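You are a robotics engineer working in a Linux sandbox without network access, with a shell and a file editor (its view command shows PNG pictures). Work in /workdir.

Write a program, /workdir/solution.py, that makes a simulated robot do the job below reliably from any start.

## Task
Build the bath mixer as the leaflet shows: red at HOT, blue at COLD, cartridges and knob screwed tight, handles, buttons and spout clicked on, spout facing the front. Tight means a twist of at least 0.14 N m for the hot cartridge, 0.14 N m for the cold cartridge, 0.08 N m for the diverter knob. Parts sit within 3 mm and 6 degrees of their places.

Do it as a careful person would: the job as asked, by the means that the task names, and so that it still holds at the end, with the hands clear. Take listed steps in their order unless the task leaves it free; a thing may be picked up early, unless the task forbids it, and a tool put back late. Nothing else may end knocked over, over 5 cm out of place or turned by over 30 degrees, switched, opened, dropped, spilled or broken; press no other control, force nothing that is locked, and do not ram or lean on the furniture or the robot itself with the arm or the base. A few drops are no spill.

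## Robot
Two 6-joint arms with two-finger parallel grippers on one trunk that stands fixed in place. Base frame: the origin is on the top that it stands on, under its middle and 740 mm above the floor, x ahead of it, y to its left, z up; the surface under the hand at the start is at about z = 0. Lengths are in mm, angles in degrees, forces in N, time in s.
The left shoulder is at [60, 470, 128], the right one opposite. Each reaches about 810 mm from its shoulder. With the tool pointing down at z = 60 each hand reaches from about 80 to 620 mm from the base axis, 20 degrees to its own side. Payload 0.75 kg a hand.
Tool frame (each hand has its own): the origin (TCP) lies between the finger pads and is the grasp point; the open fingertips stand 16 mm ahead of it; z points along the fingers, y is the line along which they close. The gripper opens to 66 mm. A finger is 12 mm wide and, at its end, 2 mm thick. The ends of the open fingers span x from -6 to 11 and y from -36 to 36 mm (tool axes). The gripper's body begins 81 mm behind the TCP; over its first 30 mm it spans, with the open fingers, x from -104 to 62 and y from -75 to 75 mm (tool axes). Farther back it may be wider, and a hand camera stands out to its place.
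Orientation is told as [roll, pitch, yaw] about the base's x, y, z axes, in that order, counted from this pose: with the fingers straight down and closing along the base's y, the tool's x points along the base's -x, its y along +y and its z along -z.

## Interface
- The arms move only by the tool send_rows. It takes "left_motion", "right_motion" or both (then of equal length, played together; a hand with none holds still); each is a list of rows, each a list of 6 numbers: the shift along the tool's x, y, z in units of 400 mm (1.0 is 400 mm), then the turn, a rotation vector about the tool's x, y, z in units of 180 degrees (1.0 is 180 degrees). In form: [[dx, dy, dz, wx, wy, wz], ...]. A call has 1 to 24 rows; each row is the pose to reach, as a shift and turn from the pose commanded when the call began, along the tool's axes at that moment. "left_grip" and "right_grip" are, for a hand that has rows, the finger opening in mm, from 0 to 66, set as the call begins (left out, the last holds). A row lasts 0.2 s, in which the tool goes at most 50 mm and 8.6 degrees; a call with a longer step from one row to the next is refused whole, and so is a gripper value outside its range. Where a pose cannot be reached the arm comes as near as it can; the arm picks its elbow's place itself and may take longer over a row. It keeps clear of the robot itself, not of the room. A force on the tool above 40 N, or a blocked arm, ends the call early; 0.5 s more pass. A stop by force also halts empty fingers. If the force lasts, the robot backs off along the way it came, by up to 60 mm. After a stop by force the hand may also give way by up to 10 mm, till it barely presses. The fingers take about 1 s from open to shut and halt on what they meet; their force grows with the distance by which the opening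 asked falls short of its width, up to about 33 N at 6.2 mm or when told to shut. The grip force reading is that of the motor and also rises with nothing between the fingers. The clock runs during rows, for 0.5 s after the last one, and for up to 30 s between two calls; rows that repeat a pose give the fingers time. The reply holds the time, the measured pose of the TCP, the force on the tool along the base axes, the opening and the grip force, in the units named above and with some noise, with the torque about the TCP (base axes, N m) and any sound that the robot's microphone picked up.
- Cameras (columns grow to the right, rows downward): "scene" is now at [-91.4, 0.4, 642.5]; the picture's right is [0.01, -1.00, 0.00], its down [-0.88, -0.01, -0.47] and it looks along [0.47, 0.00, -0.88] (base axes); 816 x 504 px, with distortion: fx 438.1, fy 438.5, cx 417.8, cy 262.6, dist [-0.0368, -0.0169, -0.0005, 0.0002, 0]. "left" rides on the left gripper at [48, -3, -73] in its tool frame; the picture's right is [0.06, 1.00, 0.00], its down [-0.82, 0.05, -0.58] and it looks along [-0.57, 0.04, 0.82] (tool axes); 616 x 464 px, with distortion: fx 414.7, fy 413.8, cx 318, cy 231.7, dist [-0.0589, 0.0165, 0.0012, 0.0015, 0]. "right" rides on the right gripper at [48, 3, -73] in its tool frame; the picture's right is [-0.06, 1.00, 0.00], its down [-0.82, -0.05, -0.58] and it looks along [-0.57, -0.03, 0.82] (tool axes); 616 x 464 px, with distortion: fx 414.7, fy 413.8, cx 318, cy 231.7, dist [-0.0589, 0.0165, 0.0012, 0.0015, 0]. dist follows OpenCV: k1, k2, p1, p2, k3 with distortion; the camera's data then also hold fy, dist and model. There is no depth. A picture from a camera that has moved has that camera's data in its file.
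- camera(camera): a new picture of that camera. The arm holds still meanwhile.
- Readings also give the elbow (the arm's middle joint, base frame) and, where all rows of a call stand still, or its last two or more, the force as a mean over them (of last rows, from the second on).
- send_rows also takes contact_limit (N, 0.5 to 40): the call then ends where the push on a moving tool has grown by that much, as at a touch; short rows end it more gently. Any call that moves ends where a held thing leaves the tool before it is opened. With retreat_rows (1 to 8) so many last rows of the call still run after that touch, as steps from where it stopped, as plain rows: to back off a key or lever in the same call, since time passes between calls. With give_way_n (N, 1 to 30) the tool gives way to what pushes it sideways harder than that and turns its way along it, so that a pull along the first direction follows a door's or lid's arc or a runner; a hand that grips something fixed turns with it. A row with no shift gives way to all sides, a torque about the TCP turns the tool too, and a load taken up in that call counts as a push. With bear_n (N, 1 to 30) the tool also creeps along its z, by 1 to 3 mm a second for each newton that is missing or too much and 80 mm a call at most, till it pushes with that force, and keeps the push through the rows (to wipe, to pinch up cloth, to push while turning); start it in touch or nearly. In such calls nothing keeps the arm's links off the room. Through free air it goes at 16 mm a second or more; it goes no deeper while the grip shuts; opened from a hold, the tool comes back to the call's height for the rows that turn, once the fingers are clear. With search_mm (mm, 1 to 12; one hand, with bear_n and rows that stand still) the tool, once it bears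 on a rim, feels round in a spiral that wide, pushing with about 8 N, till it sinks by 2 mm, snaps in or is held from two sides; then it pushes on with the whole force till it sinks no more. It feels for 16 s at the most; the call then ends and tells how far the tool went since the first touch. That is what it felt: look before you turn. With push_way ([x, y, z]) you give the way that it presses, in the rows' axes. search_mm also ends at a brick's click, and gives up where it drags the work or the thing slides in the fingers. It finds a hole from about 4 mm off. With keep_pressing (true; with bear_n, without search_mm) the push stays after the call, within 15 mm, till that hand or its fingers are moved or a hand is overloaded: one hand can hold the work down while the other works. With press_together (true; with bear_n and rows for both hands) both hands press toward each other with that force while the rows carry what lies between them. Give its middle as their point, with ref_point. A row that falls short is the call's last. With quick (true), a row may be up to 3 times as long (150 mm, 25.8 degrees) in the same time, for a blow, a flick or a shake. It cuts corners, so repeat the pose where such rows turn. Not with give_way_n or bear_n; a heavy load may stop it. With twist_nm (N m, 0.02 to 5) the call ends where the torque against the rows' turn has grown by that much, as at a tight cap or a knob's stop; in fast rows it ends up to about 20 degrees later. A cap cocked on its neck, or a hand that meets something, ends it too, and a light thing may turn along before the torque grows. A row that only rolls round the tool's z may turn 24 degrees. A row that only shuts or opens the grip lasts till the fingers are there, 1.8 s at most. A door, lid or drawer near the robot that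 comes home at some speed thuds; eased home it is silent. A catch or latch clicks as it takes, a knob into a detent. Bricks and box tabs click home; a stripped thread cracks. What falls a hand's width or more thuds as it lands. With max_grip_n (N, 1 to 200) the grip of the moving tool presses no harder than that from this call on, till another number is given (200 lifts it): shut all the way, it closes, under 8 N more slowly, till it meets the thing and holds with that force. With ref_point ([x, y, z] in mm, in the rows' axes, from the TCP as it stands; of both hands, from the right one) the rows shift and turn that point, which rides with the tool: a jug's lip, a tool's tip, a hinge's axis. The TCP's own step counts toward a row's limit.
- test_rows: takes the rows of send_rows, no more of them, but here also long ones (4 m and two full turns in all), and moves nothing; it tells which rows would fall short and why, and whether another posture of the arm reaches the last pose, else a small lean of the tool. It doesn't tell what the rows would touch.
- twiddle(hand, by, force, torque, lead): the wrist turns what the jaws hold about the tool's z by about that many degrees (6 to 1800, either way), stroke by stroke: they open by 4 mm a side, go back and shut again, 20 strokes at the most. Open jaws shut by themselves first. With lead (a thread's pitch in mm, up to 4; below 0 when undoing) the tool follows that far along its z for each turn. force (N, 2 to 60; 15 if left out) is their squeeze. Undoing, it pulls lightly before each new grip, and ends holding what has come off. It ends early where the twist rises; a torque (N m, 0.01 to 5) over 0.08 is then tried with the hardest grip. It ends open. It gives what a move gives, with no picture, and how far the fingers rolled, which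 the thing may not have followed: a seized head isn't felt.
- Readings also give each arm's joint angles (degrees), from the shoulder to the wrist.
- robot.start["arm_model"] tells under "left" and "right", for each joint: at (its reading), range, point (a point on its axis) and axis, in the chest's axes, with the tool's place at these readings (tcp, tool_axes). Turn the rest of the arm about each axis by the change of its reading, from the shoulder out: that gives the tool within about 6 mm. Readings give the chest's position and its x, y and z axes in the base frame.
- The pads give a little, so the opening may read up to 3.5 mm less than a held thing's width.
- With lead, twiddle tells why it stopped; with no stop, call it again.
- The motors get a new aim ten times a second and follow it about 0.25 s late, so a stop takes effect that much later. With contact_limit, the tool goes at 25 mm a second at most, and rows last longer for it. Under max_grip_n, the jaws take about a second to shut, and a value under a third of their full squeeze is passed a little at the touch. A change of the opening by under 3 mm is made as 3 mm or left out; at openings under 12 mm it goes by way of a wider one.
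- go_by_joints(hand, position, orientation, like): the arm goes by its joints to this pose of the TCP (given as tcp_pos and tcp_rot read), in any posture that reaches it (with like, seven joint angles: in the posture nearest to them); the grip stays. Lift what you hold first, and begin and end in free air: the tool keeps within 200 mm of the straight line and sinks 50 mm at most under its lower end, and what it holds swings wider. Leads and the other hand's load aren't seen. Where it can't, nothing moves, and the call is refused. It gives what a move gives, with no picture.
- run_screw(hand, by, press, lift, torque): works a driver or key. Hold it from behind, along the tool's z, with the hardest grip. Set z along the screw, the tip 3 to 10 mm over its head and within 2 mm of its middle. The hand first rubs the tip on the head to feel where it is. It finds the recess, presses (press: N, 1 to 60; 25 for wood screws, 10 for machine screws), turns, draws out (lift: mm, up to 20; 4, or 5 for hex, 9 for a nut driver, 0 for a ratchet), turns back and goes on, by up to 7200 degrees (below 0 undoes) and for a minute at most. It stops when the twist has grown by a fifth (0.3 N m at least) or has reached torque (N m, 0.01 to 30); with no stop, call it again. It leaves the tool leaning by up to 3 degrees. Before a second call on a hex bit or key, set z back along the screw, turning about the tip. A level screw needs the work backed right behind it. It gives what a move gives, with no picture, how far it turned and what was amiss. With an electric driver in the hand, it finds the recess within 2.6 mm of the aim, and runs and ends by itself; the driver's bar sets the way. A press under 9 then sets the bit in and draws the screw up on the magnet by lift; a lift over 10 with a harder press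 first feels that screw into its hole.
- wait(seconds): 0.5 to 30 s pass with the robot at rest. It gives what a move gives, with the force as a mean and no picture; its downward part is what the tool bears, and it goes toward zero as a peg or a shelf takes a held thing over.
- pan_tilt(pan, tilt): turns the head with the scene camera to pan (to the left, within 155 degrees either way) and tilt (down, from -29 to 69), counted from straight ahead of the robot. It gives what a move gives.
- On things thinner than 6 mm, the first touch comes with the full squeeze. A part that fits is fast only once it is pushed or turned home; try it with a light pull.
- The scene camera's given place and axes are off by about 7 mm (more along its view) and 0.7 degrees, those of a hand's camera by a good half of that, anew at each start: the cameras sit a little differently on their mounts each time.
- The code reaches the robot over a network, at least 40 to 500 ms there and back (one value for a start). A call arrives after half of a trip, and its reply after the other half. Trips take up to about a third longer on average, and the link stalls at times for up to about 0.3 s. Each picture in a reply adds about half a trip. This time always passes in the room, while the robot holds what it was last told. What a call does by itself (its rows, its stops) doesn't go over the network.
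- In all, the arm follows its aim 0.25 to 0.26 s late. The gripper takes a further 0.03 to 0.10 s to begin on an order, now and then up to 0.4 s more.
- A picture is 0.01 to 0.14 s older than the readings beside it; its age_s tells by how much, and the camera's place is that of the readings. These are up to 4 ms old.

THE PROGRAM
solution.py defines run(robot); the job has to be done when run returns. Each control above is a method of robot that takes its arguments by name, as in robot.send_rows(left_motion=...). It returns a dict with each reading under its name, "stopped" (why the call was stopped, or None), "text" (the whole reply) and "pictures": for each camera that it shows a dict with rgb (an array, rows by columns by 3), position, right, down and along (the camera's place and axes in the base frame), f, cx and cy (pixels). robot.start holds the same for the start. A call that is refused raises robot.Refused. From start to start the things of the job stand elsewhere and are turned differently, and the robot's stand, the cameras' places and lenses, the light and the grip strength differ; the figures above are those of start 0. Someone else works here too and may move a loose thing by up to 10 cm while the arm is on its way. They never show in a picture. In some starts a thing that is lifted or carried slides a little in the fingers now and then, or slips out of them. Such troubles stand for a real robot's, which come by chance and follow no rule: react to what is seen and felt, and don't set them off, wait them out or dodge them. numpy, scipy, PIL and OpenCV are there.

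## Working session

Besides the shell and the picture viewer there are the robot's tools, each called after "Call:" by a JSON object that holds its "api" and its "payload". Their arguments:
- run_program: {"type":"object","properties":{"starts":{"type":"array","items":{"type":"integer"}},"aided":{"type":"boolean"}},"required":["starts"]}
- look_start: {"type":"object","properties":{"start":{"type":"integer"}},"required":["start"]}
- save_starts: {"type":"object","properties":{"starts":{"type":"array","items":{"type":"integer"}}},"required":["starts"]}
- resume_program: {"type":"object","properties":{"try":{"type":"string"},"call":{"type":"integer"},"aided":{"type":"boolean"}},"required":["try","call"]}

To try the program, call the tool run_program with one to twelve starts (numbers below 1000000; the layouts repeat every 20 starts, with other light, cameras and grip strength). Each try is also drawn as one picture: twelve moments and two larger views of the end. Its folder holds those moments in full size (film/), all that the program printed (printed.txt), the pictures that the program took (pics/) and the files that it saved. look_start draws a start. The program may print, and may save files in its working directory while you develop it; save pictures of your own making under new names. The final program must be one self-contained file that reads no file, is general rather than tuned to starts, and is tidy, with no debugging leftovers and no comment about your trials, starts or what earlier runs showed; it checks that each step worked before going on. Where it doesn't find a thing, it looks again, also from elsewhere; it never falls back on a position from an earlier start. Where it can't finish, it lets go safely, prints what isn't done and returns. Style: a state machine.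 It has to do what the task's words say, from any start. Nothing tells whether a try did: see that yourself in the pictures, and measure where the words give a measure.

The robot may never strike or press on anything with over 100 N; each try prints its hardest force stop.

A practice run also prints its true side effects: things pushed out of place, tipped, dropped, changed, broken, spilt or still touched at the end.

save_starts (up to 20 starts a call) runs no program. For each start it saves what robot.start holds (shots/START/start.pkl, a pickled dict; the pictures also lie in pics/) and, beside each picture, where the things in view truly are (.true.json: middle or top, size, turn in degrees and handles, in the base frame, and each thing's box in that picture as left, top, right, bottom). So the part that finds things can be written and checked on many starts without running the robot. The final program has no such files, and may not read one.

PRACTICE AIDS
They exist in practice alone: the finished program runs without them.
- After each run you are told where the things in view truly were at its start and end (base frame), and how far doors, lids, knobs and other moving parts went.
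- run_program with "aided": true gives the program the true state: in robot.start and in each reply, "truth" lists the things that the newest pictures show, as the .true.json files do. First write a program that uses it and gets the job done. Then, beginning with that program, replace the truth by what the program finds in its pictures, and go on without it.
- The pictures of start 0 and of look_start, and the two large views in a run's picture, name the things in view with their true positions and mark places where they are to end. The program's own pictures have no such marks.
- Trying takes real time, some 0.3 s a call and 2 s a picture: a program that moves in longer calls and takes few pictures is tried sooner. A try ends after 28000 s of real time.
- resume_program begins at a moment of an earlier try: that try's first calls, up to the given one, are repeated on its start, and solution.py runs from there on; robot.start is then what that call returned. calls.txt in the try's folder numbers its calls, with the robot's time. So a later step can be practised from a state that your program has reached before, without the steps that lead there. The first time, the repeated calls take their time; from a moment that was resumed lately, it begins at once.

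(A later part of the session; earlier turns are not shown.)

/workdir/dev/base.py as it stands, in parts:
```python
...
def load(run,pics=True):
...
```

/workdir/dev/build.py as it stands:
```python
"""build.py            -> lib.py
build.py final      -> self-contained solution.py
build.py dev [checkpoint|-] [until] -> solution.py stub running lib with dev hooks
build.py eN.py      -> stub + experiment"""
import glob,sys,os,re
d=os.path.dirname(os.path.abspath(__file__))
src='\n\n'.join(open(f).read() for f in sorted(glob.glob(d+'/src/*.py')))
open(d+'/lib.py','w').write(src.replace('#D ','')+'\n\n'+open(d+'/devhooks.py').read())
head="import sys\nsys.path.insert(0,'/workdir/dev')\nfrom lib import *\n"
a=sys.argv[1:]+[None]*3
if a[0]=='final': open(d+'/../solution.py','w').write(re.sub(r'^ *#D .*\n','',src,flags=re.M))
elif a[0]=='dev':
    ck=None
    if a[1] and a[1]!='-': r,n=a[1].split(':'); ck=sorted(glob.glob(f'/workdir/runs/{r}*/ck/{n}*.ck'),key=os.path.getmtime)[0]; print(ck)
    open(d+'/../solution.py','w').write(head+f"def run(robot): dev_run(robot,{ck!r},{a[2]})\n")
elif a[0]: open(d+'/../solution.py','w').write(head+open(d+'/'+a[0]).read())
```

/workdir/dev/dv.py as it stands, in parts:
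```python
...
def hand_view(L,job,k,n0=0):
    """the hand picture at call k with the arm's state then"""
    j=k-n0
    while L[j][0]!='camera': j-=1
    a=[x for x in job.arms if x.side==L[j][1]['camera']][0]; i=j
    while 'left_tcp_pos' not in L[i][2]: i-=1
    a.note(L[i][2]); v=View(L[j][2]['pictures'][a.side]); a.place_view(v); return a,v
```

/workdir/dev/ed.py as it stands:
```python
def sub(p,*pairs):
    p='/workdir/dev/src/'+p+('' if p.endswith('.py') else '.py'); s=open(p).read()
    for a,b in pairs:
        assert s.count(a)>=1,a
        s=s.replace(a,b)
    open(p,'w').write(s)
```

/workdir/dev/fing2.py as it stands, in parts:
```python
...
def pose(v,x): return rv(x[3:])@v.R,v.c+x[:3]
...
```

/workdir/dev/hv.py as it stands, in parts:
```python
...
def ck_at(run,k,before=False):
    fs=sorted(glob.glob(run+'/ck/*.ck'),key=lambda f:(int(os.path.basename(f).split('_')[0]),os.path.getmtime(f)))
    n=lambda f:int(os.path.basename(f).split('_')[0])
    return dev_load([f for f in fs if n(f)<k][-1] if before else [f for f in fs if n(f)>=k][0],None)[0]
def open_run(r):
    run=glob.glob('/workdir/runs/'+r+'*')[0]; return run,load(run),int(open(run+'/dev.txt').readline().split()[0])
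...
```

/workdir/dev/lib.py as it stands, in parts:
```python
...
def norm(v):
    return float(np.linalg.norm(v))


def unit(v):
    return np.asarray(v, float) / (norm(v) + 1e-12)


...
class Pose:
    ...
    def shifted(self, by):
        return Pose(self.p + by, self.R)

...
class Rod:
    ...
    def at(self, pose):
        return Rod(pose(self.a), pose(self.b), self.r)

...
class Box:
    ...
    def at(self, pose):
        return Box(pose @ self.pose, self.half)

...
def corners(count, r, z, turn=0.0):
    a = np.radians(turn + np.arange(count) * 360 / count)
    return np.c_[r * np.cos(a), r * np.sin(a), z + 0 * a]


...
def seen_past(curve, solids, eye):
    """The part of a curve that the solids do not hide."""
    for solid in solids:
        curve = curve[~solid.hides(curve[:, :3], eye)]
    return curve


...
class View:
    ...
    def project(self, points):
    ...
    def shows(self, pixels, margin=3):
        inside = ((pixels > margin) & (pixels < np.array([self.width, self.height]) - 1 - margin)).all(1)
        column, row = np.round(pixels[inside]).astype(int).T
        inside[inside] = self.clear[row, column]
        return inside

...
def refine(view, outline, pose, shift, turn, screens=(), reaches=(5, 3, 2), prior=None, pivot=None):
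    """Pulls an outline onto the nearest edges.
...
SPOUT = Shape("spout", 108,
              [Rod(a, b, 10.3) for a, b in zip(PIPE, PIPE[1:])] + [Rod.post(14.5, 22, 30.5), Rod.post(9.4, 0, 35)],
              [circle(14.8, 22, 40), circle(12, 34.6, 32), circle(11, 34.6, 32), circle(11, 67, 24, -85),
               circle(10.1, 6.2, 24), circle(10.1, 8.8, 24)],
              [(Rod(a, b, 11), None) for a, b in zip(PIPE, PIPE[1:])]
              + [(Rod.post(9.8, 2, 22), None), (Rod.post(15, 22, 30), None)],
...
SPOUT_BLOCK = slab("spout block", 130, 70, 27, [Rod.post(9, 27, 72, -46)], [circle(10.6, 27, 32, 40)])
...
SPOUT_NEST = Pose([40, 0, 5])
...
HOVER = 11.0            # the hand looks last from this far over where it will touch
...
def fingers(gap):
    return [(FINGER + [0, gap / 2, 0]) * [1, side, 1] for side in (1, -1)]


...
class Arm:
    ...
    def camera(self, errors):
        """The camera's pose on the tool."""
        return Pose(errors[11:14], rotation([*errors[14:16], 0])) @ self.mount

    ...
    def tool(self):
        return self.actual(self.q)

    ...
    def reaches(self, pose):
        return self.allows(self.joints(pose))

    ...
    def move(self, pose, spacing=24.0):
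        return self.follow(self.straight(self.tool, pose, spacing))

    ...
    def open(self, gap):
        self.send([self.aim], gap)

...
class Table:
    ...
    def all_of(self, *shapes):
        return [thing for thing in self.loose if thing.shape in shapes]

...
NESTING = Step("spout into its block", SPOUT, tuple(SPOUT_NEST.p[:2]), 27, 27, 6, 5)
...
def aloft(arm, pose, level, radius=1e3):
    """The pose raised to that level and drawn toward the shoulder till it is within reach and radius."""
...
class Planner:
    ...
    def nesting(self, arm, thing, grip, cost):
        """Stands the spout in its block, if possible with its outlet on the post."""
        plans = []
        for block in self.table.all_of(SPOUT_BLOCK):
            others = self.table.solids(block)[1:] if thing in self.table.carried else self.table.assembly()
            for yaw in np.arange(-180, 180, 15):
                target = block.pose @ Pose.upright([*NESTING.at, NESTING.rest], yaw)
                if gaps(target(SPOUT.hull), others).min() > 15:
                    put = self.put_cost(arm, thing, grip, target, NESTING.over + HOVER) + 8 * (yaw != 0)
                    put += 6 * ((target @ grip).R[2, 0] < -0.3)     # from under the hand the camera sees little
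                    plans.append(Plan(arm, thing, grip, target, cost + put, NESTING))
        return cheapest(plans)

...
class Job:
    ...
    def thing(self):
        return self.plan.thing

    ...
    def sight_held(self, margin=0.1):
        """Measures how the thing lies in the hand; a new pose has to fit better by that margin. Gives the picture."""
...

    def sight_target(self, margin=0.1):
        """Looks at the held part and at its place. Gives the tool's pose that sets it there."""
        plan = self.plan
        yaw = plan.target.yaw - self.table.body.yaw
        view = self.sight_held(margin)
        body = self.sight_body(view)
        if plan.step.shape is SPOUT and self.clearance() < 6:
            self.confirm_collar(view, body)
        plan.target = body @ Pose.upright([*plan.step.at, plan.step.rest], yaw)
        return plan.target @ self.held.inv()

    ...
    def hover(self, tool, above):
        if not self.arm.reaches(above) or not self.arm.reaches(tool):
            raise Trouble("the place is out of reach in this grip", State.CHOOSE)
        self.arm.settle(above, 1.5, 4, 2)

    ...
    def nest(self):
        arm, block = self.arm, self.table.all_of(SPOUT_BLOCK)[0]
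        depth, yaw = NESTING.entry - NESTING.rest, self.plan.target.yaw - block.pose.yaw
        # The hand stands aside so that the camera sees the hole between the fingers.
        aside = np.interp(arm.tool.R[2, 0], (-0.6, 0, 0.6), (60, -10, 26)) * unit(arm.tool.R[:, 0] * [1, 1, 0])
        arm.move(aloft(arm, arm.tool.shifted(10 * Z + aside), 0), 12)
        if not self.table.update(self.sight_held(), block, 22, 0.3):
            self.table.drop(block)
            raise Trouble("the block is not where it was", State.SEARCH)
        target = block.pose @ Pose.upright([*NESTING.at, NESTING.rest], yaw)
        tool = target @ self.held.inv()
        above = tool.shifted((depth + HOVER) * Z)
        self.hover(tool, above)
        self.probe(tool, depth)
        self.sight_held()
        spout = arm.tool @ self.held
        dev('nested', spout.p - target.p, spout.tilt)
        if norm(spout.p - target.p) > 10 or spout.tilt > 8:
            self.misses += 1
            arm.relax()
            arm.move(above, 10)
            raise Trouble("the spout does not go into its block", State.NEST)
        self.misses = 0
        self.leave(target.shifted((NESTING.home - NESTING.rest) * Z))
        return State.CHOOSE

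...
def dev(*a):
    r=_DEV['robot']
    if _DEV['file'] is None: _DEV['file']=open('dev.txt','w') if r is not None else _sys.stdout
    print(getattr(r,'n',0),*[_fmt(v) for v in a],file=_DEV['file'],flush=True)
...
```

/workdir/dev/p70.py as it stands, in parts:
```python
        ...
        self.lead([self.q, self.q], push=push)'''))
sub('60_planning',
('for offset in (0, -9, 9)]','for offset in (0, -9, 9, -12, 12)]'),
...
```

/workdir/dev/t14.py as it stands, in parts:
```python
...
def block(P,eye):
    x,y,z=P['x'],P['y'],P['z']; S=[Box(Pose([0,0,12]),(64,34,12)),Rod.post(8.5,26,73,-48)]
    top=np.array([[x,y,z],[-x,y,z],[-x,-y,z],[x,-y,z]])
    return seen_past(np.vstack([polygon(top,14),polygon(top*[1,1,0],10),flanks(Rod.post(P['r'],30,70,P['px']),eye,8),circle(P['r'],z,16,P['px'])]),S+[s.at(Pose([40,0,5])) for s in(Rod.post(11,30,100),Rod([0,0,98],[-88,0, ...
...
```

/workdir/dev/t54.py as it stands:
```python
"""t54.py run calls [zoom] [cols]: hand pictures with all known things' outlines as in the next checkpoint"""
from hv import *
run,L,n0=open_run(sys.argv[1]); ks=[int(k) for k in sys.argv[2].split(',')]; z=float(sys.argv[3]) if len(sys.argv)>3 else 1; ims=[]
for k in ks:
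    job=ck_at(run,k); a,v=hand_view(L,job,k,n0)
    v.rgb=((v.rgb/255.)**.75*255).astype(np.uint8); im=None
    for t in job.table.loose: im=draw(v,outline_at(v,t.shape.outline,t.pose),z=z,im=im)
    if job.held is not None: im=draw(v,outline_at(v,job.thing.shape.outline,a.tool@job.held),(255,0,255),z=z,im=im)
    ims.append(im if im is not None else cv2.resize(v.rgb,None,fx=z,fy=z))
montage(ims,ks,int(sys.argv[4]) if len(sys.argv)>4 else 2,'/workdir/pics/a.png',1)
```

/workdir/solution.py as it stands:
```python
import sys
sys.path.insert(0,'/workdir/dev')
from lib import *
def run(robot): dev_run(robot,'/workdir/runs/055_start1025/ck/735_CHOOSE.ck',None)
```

```bash
cd /workdir/dev; export OMP_NUM_THREADS=1; cut -c1-190 ../runs/056_start1025/dev.txt | grep -v "lies\|press" | head -90
```

```text
735 -- CHOOSE spout t 1177.8
735 plan right spout into its block 7.7 [483.1 -166.0 15.0] [428.8 -169.0 6.3] [13.0 35.0 95.0 65.0 60.0 -117.0] [52.0 48.0 56.0 -33.0 100.0 -54.0] lean 40.0 tilt 92.3 0.00
735 -- APPROACH spout t 1177.8
739 seen [-1.1 1.0 -0.9] 0.71 0.83 0.55 0.00
739 seen [2.1 4.9 -1.6] 1.86 0.96 0.96 0.00
739 plan right spout into its block 10.5 [482.0 -165.0 14.1] [430.4 -162.9 4.7] [16.0 32.0 92.0 45.0 57.0 -101.0] [19.0 42.0 73.0 51.0 90.0 61.0] lean 55.0 tilt 92.5 0.00
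739 -- GRASP spout t 1188.7
741 seen [-1.4 0.5 -0.2] 0.10 0.78 0.39 0.00
741 seen [6.0 -0.7 1.2] -0.43 0.23 0.19 0.00
746 at grasp [-0.5 -0.2 0.3]
748 grip 21.2 29.8
750 held [-0.8 -0.0 -0.1] [-1.1 -0.6 0.1] 0.69 0.53 0.27 0.00 21.2
750 held [-0.1 0.1 0.1] [-0.1 -0.1 -0.0] 0.69 0.69 0.29 0.00 21.2
750 -- CARRY spout t 1210.4
754 -- NEST spout t 1223.3
756 held [-0.1 0.1 0.4] [1.7 0.2 -1.3] 0.69 0.60 0.15 0.00 21.2
756 held [-0.5 0.2 0.5] [0.4 -0.1 -0.6] 0.66 0.60 0.14 0.00 21.2
756 seen [-2.0 -0.2 0.4] 0.55 0.74 0.74 0.00
760 lined up [0.2 0.1 5.5]
761 lowered [-0.3 1.1 22.3] 0.00 0.80
762 lowered [-0.3 1.4 19.7] 0.00 2.90
763 lowered [0.6 1.4 16.9] 0.00 2.80
764 lowered [0.7 1.4 10.7] 0.00 2.50
765 lowered [1.2 1.6 4.9] 0.00 2.60
766 lowered [1.2 1.8 0.1] 0.00 2.20
767 held [-0.3 -0.1 -0.6] [-0.8 -1.0 0.8] 0.63 0.59 0.31 0.00 21.2
767 held [-0.8 -0.1 -0.1] [0.1 -0.8 0.2] 0.67 0.59 0.27 0.00 21.2
767 nested [1.1 1.9 0.2] 0.10
770 -- CHOOSE spout t 1247.9
770 plan right spout 24.9 [428.2 -162.7 4.1] [297.8 44.6 68.5] [39.0 44.0 54.0 0.0 97.0 3.0] [69.0 47.0 38.0 -14.0 92.0 -110.0] lean 14.0 tilt 0.00 0.00
770 -- APPROACH spout t 1247.9
774 seen [5.6 2.9 -2.3] -2.61 0.33 0.33 0.00
774 seen [5.5 1.0 -2.4] -0.80 0.55 0.37 0.00
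774 plan right spout into its block 2.50 [433.7 -161.8 1.7] [434.5 -161.6 2.8] [40.0 35.0 71.0 -2.0 77.0 5.0] [39.0 32.0 75.0 -0.0 74.0 -159.0] lean 0.00 tilt 1.68 0.00
774 -- GRASP spout t 1256.4
776 seen [0.8 -0.6 2.3] 2.05 0.33 0.33 0.00
776 seen [-1.2 1.7 2.3] 3.4 0.45 0.31 0.00
779 at grasp [0.1 -0.1 0.8]
781 grip 21.2 30.2
783 held [3.3 -0.3 -0.9] [0.5 4.3 4.3] 0.53 0.24 0.10 0.00 21.2
783 held [2.2 0.1 -2.0] [-0.0 3.7 -3.1] 0.68 0.53 0.15 0.00 21.2
783 -- CARRY spout t 1268.6
783 plan right spout into its block 2.90 [432.5 -160.1 4.0] [434.7 -160.9 5.0] [39.0 29.0 82.0 1.0 64.0 -1.0] [38.0 39.0 65.0 1.0 86.0 -164.0] lean 7.8 tilt 0.93 0.00
787 -- NEST spout t 1280.7
789 held [0.8 -0.1 -0.5] [0.3 0.9 1.2] 0.69 0.65 0.23 0.00 21.2
789 held [0.5 0.1 1.7] [0.2 1.7 2.0] 0.73 0.65 0.22 0.00 21.2
789 seen [-7.0 -2.7 0.2] -0.78 0.21 0.21 0.00
789 PRINT spout: the block is not where it was
789 -- SEARCH spout t 1281.8
794 head [312.1 43.6 19.5] -0.13 0.55 1000
794 table [310.3 44.5 0.0] blo66(362,405) blo81(392,-179) MISSING
794 -- CHOOSE spout t 1298.7
794 plan right spout into its block 2.32 [432.5 -160.1 4.0] [429.7 -165.2 6.0] [39.0 29.0 82.0 1.0 64.0 -1.0] [38.0 37.0 67.0 1.0 85.0 -163.0] lean 7.8 tilt 0.93 0.17
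794 -- CARRY spout t 1298.7
797 -- NEST spout t 1318.9
799 held [1.2 -0.1 -0.5] [0.3 1.6 1.4] 0.69 0.65 0.22 0.00 21.2
799 held [0.9 0.1 1.3] [0.3 2.1 2.4] 0.74 0.65 0.20 0.00 21.2
799 seen [-0.3 1.0 -0.7] 0.39 0.57 0.57 0.00
802 lined up [-0.2 0.3 5.5]
803 lowered [-1.7 -0.6 20.5] 0.00 -1.90
804 lowered [-0.4 0.4 17.5] 0.00 2.70
805 lowered [-0.7 0.5 15.1] 0.00 3.1
806 lowered [-0.6 0.2 9.5] 0.00 2.30
807 lowered [-0.5 0.4 3.2] 0.00 3.0
808 lowered [-1.0 0.1 0.2] 0.00 3.0
809 held [0.4 -0.1 0.1] [0.3 0.6 1.4] 0.66 0.59 0.37 0.00 21.2
809 held [15.6 -1.0 -3.2] [1.2 22.4 5.3] 0.41 0.59 0.14 0.00 21.2
809 nested [-0.9 0.1 0.2] 0.15
812 -- CHOOSE spout t 1342.9
812 plan right spout 21.5 [429.3 -163.9 4.2] [297.8 44.6 68.5] [41.0 23.0 92.0 -7.0 54.0 -155.0] [69.0 47.0 38.0 -14.0 92.0 -110.0] lean 14.0 tilt 0.00 0.00
812 -- APPROACH spout t 1342.9
815 seen [-0.3 -0.6 -0.2] -0.19 0.58 0.58 0.00
815 seen [-0.2 -0.3 -0.3] -1.05 0.93 0.87 0.00
815 plan right spout 21.5 [429.2 -164.2 3.9] [297.8 44.6 68.5] [42.0 22.0 93.0 -8.0 52.0 -153.0] [69.0 47.0 38.0 -14.0 92.0 -110.0] lean 14.0 tilt 1.10 0.00
815 -- GRASP spout t 1347.5
817 seen [0.3 0.4 0.6] 0.17 0.47 0.47 0.00
817 seen [0.5 -0.0 0.5] 0.13 0.79 0.79 0.00
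821 at grasp [-0.7 0.1 -0.1]
823 grip 21.2 29.9
825 held [-0.6 -0.4 0.6] [0.0 0.6 0.8] 0.63 0.29 0.26 0.00 21.2
825 held [-0.1 -0.0 0.1] [0.0 -0.2 0.1] 0.65 0.63 0.28 0.00 21.2
825 -- CARRY spout t 1362.1
828 -- INSERT spout t 1371.5
829 held [-0.2 -0.2 0.2] [0.1 -0.2 0.9] 0.49 0.47 0.17 0.00 21.2
829 held [-0.2 -0.2 0.2] [0.1 -0.2 0.9] 0.49 0.47 0.17 0.00 21.2
829 body [0.0 -0.2 1.0] 0.11 0.58 477
829 PRINT spout: the place is out of reach in this grip
829 -- CHOOSE spout t 1371.5
829 plan right spout into its block 2.23 [429.6 -164.3 4.4] [429.4 -164.1 5.6] [42.0 23.0 92.0 -7.0 54.0 -154.0] [41.0 23.0 91.0 -6.0 55.0 -156.0] lean 13.2 tilt 0.71 0.00
829 -- CARRY spout t 1371.5
```

```bash
cd /workdir/dev; export OMP_NUM_THREADS=1; cut -c1-190 ../runs/056_start1025/dev.txt | grep -v "lies\|press\|lowered" | tail -n +77; for r in ../runs/044* ../runs/049* ../runs/055*; do echo -n "${r##*start} "; grep "plan .* spout [0-9]" $r/dev.txt | tail -1 | cut -d' ' -f3,5,9-11,18-26; done | awk '{print $1%20,$0}' | sort -n | awk '!s[$1]++'
```

```text
829 plan right spout into its block 2.23 [429.6 -164.3 4.4] [429.4 -164.1 5.6] [42.0 23.0 92.0 -7.0 54.0 -154.0] [41.0 23.0 91.0 -6.0 55.0 -156.0] lean 13.2 tilt 0.71 0.00
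829 -- CARRY spout t 1371.5
832 -- NEST spout t 1381.5
834 held [0.1 -0.1 0.1] [-0.0 0.1 0.7] 0.62 0.60 0.28 0.00 21.2
834 held [0.1 -0.1 0.1] [-0.0 0.1 0.7] 0.62 0.60 0.28 0.00 21.2
834 seen [-1.0 -0.4 -0.7] -0.34 0.39 0.00 0.00
834 PRINT spout: the block is not where it was
834 -- SEARCH spout t 1382.6
839 head [312.1 43.6 19.4] -0.12 0.54 1000
839 table [310.3 44.3 0.0] blo66(362,405) blo81(391,-180) MISSING
839 -- CHOOSE spout t 1399.7
839 plan right spout into its block 2.22 [429.6 -164.3 4.4] [428.7 -166.4 6.0] [42.0 23.0 92.0 -7.0 54.0 -154.0] [41.0 23.0 91.0 -7.0 55.0 -155.0] lean 13.2 tilt 0.71 0.25
839 -- CARRY spout t 1399.7
842 -- NEST spout t 1420.3
844 held [4.2 0.1 0.4] [0.1 4.3 -1.0] 0.77 0.16 0.24 0.00 21.2
844 seen [-0.2 1.5 -0.5] 0.13 0.43 0.42 0.00
847 lined up [-0.1 -0.5 5.3]
854 held [0.4 -0.0 0.7] [-0.1 1.0 0.8] 0.66 0.65 0.33 0.00 21.2
854 held [0.4 -0.0 -0.1] [-0.0 0.5 0.0] 0.65 0.65 0.33 0.00 21.2
854 nested [-0.3 1.0 -0.8] 0.13
857 -- CHOOSE spout t 1441.2
857 plan right spout 21.4 [428.5 -164.8 4.5] [297.8 44.4 68.5] [41.0 23.0 92.0 -7.0 54.0 -154.0] [69.0 46.0 38.0 -14.0 92.0 -110.0] lean 14.0 tilt 0.00 0.00
857 -- APPROACH spout t 1441.2
860 seen [-1.1 -1.6 -1.0] -0.10 0.62 0.62 0.00
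860 seen [-0.3 -0.6 -1.1] -0.99 0.89 0.84 0.00
860 plan right spout 21.4 [428.2 -165.4 3.4] [297.8 44.4 68.5] [42.0 22.0 93.0 -7.0 52.0 -153.0] [69.0 46.0 38.0 -14.0 92.0 -110.0] lean 14.0 tilt 0.66 0.00
860 -- GRASP spout t 1445.8
862 seen [1.0 1.2 1.2] 0.26 0.53 0.53 0.00
862 seen [0.7 0.5 1.2] 0.30 0.80 0.80 0.00
864 at grasp [-0.5 -0.3 0.4]
866 grip 21.2 30.6
868 held [-0.4 -0.2 0.4] [-0.1 0.1 0.8] 0.57 0.52 0.23 0.00 21.2
868 held [-0.5 -0.1 1.8] [0.1 0.3 0.7] 0.60 0.57 0.24 0.00 21.2
868 -- CARRY spout t 1457.9
871 -- INSERT spout t 1467.2
872 held [-0.4 -0.1 0.9] [-0.0 -0.2 0.9] 0.51 0.48 0.17 0.00 21.2
872 held [6.8 -0.9 3.8] [0.3 6.3 1.0] 0.52 0.48 0.16 0.00 21.2
872 body [-0.3 0.1 0.8] 0.02 0.58 470
879 lined up [1.0 -1.4 7.5]
890 held [1.4 -0.1 -0.7] [0.6 1.2 -2.6] 0.55 0.39 0.00 0.00 21.2
890 held [13.1 -0.4 1.7] [-0.4 14.1 3.3] 0.48 0.55 0.00 0.00 21.2
890 body [-0.1 -0.2 0.7] 0.02 0.71 287
890 inserted [-1.0 -0.9 2.2] 2.18 
890 -- PRESS spout t 1490.8
898 -- RELEASE spout t 1504.7
901 -- CHECK spout t 1509.7
902 body [0.7 -0.1 1.0] -0.10 0.62 675
902 check [-0.2 -0.8 -0.6] 1.04 0.75 0.37 0.00 True
902 PRINT spout: mounted
902 -- CHOOSE  t 1509.7
902 -- FINISH  t 1509.7
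904 PRINT The mixer is built.
0 1020 right 5.9 [301.3 -102.0 68.5] [54.0 19.0 84.0 4.0 80.0 -125.0] lean 0.00 tilt
1 1021 right 6.0 [360.2 -55.4 68.5] [56.0 33.0 61.0 -2.0 86.0 -123.0] lean 0.00 tilt
2 82 right 5.7 [350.7 -58.2 68.5] [55.0 33.0 61.0 1.0 86.0 -123.0] lean 0.00 tilt
3 83 right 10.5 [305.4 4.9 68.5] [63.0 38.0 53.0 -2.0 90.0 -118.0] lean 2.00 tilt
4 1004 right 8.8 [357.4 -53.9 68.5] [55.0 34.0 60.0 -2.0 87.0 -112.0] lean 0.00 tilt
5 1025 right 24.9 [297.8 44.6 68.5] [69.0 47.0 38.0 -14.0 92.0 -110.0] lean 14.0 tilt
6 86 right 6.0 [302.4 -92.8 68.5] [59.0 19.0 84.0 -4.0 76.0 -118.0] lean 0.00 tilt
7 1047 right 5.9 [364.0 -90.9 68.5] [51.0 25.0 76.0 -0.0 81.0 -130.0] lean 0.00 tilt
8 88 right 13.4 [365.4 2.2 68.5] [59.0 46.0 38.0 -3.0 95.0 -122.0] lean 0.00 tilt
9 89 right 6.2 [354.7 -50.0 68.5] [54.0 32.0 63.0 3.0 84.0 -124.0] lean 0.00 tilt
10 90 right 10.0 [352.8 -5.1 68.5] [58.0 46.0 39.0 -1.0 95.0 -120.0] lean 0.00 tilt
11 111 right 15.0 [347.9 -150.6 68.5] [48.0 18.0 86.0 -1.0 77.0 -125.0] lean 0.00 tilt
12 92 right 5.7 [355.7 -46.3 68.5] [55.0 31.0 64.0 2.0 81.0 -124.0] lean 0.00 tilt
13 93 right 6.0 [311.8 -55.2 68.5] [60.0 27.0 72.0 0.0 80.0 -120.0] lean 0.00 tilt
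14 114 131 right 15.1 [349.2 -153.0 68.5] [48.0 18.0 86.0 -1.0 77.0 -125.0] lean 0.00 tilt
15 75 right 6.0 [358.7 -50.6 68.5] [55.0 33.0 61.0 -0.0 86.0 -127.0] lean 0.00 tilt
16 1036 right 9.0 [365.3 -95.4 68.5] [51.0 24.0 76.0 2.0 79.0 -118.0] lean 0.00 tilt
17 77 right 8.9 [357.6 -38.8 68.5] [54.0 32.0 63.0 4.0 84.0 -118.0] lean 0.00 tilt
18 78 right 9.3 [373.8 -0.4 68.5] [58.0 45.0 40.0 -0.0 94.0 -121.0] lean 0.00 tilt
19 79 right 6.1 [366.1 -52.6 68.5] [55.0 32.0 63.0 1.0 83.0 -122.0] lean 0.00 tilt
```

```bash
cd /workdir/dev; export OMP_NUM_THREADS=1; python3 t54.py 056_start1025 741,774,776,783,789,829 1 3
```

```text
(no output)
```

View /workdir/pics/a.png

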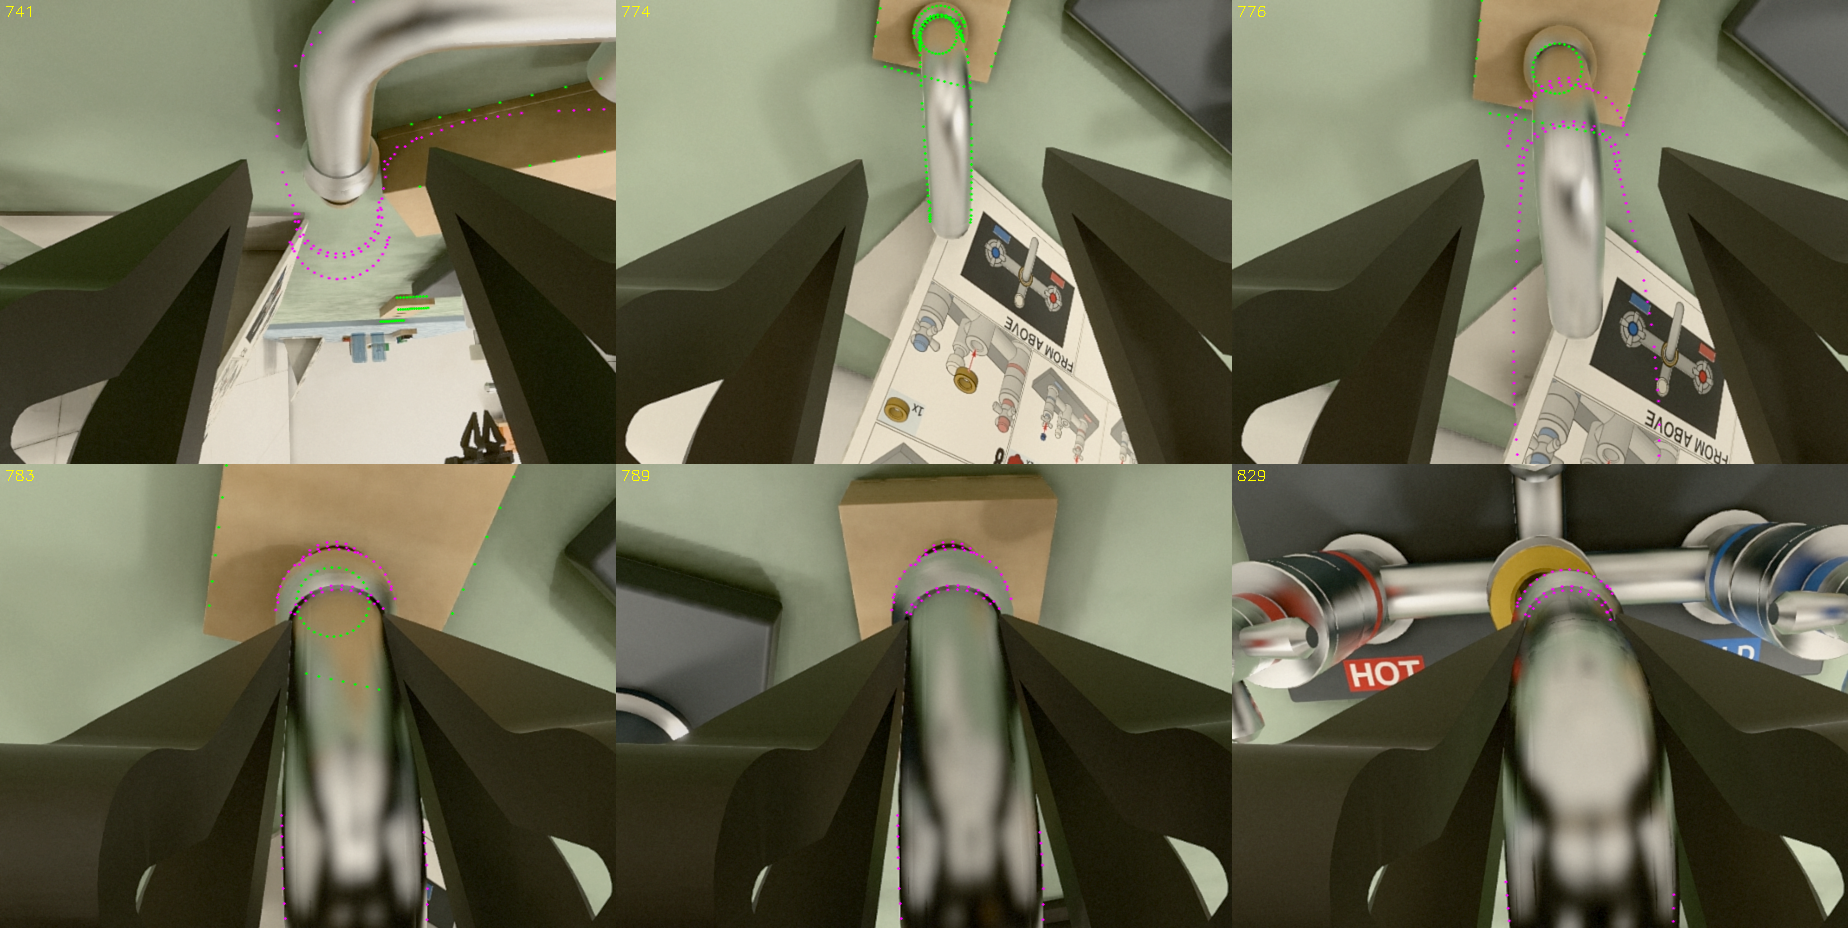

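```bash
cd /workdir/dev; export OMP_NUM_THREADS=1; PYTHONPATH=. python3 - <<'E'
from ed import sub
sub('70_job',('''        # The hand stands aside so that the camera sees the hole between the fingers.
        aside = np.interp(arm.tool.R[2, 0], (-0.6, 0, 0.6), (60, -10, 26)) * unit(arm.tool.R[:, 0] * [1, 1, 0])
        arm.move(aloft(arm, arm.tool.shifted(10 * Z + aside), 0), 12)
''','''        self.uncover(block.pose(corners(24, 15, NESTING.entry) + SPOUT_NEST.p * [1, 1, 0]))
'''),
('''    def sight_target(self, margin=0.1):''','''    def uncover(self, points):
        """Moves the hand aside, so that its camera sees these points past the fingers and the held thing."""
        arm, view = self.arm, self.sight_held()

        def in_sight(shift):
            shown = view.shows(view.project(seen_past(points - shift, view.screens, view.eye)))
            return shown.sum() / len(points) - norm(shift) / 300

        shifts = 10 * Z + np.arange(-40, 65, 5)[:, None] * unit(arm.tool.R[:, 0] * [1, 1, 0])
        #D dev('uncover', max(shifts, key=in_sight), max(map(in_sight, shifts)))
        arm.move(aloft(arm, arm.tool.shifted(max(shifts, key=in_sight)), 0), 12)

    def sight_target(self, margin=0.1):'''),
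('''        if not self.arm.reaches(above) or not self.arm.reaches(tool):''','''        if not self.arm.reaches(above.shifted(-HOVER / 2 * Z)) or not self.arm.reaches(tool):'''))
sub('60_planning',('+ 8 * (yaw != 0)','+ 16 * (yaw != 0)'))
E
python3 build.py; cat > t81.py <<'E'
from hv import *
for r,k in (('056_start1025',756),('056_start1025',789),('056_start1025',834),('045_start0',1601),('045_start8',1627),('055_start1041',789),('045_start11',1597)):
    run,L,n0=open_run(r); job=ck_at(run,k,True); t0=job.arm.tool; a,v=hand_view(L,job,k,n0); v.pose=t0@a.camera(a.errors); v.screens=SPOUT.at(t0@job.held)
    b=job.table.all_of(SPOUT_BLOCK)[0]; points=b.pose(corners(24,15,27)+[40,0,0]); ds=np.arange(-40,65,5)
    n=[int(v.shows(v.project(seen_past(points-s,v.screens,v.eye))).sum()) for s in 10*Z+ds[:,None]*unit(t0.R[:,0]*[1,1,0])]
    print(r,k,'%.2f'%t0.R[2,0],n,ds[np.argmax(np.array(n)/24-np.hypot(ds,10)/300)])
print(job.arm.chain.crook)
E
python3 t81.py
```

```text
056_start1025 756 0.82 [0, 0, 0, 0, 0, 0, 8, 11, 14, 16, 18, 21, 24, 24, 24, 24, 24, 24, 24, 21, 17] 20
056_start1025 789 -0.14 [0, 5, 9, 11, 14, 15, 17, 18, 16, 14, 12, 4, 0, 0, 0, 0, 0, 0, 0, 0, 0] -5
056_start1025 834 0.23 [15, 18, 24, 22, 19, 16, 14, 12, 10, 0, 0, 0, 0, 0, 0, 0, 0, 0, 0, 0, 0] -30
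045_start0 1601 -0.75 [0, 0, 0, 0, 0, 0, 0, 0, 0, 0, 0, 0, 0, 1, 3, 4, 5, 7, 9, 8, 7] 50
045_start8 1627 -0.76 [0, 0, 0, 0, 0, 0, 0, 0, 0, 0, 0, 0, 0, 1, 3, 5, 5, 4, 4, 4, 4] 35
055_start1041 789 0.71 [0, 0, 0, 0, 0, 0, 0, 7, 10, 14, 16, 17, 20, 24, 24, 24, 24, 24, 24, 24, 24] 25
045_start11 1597 0.70 [0, 0, 0, 0, 0, 0, 0, 6, 11, 13, 15, 17, 20, 24, 24, 24, 24, 24, 24, 24, 24] 25
11.227938692527609
```

```bash
cd /workdir/dev; export OMP_NUM_THREADS=1; cat > t82.py <<'E'
"""held fits of other parts, new code against the logged result"""
from hv import *
import collections
R=collections.defaultdict(list)
for run in sorted(glob.glob('/workdir/runs/055*'))[:5]:
    lines=open(run+'/dev.txt').read().splitlines(); L=load(run); n0=int(lines[0].split()[0])
    for i,l in enumerate(lines):
        if '-- INSERT' in l and ' held ' in lines[i+1]:
            k=int(lines[i+1].split()[0]); job=ck_at(run,k,True); a,v=hand_view(L,job,k,n0); a.look=lambda:v; h=job.held; out=[]
            for fp in (lambda rod,eye:max(2,int(rod.length/4)),flank_points):
                lib.flank_points=fp; job.held=h; job.sight_held(-1); p=v.pose; v.pose=a.camera(a.errors)
                out.append((job.held,refine(v,job.thing.shape.outline,job.held,.3,.3,(),(2,)).support)); v.pose=p
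            R[job.thing.shape.name].append((out[0][1],out[1][1],norm((out[0][0].p-out[1][0].p)[:2])))
for n,r in R.items(): print(n,len(r),np.mean(r,0),np.max(r,0)[2].round(1))
E
python3 t82.py; python3 build.py dev
```

```text
valve seat 10 [0.58 0.58 0.  ] 0.0
cartridge 10 [0.77 0.78 0.03] 0.1
shroud 10 [0.83 0.83 0.02] 0.0
diverter knob 5 [0.6  0.6  0.02] 0.1
handle 10 [0.77 0.76 0.05] 0.1
button 10 [0.78 0.78 0.  ] 0.0
collar 6 [0.88 0.88 0.  ] 0.0
spout 5 [0.74 0.73 0.1 ] 0.3
```

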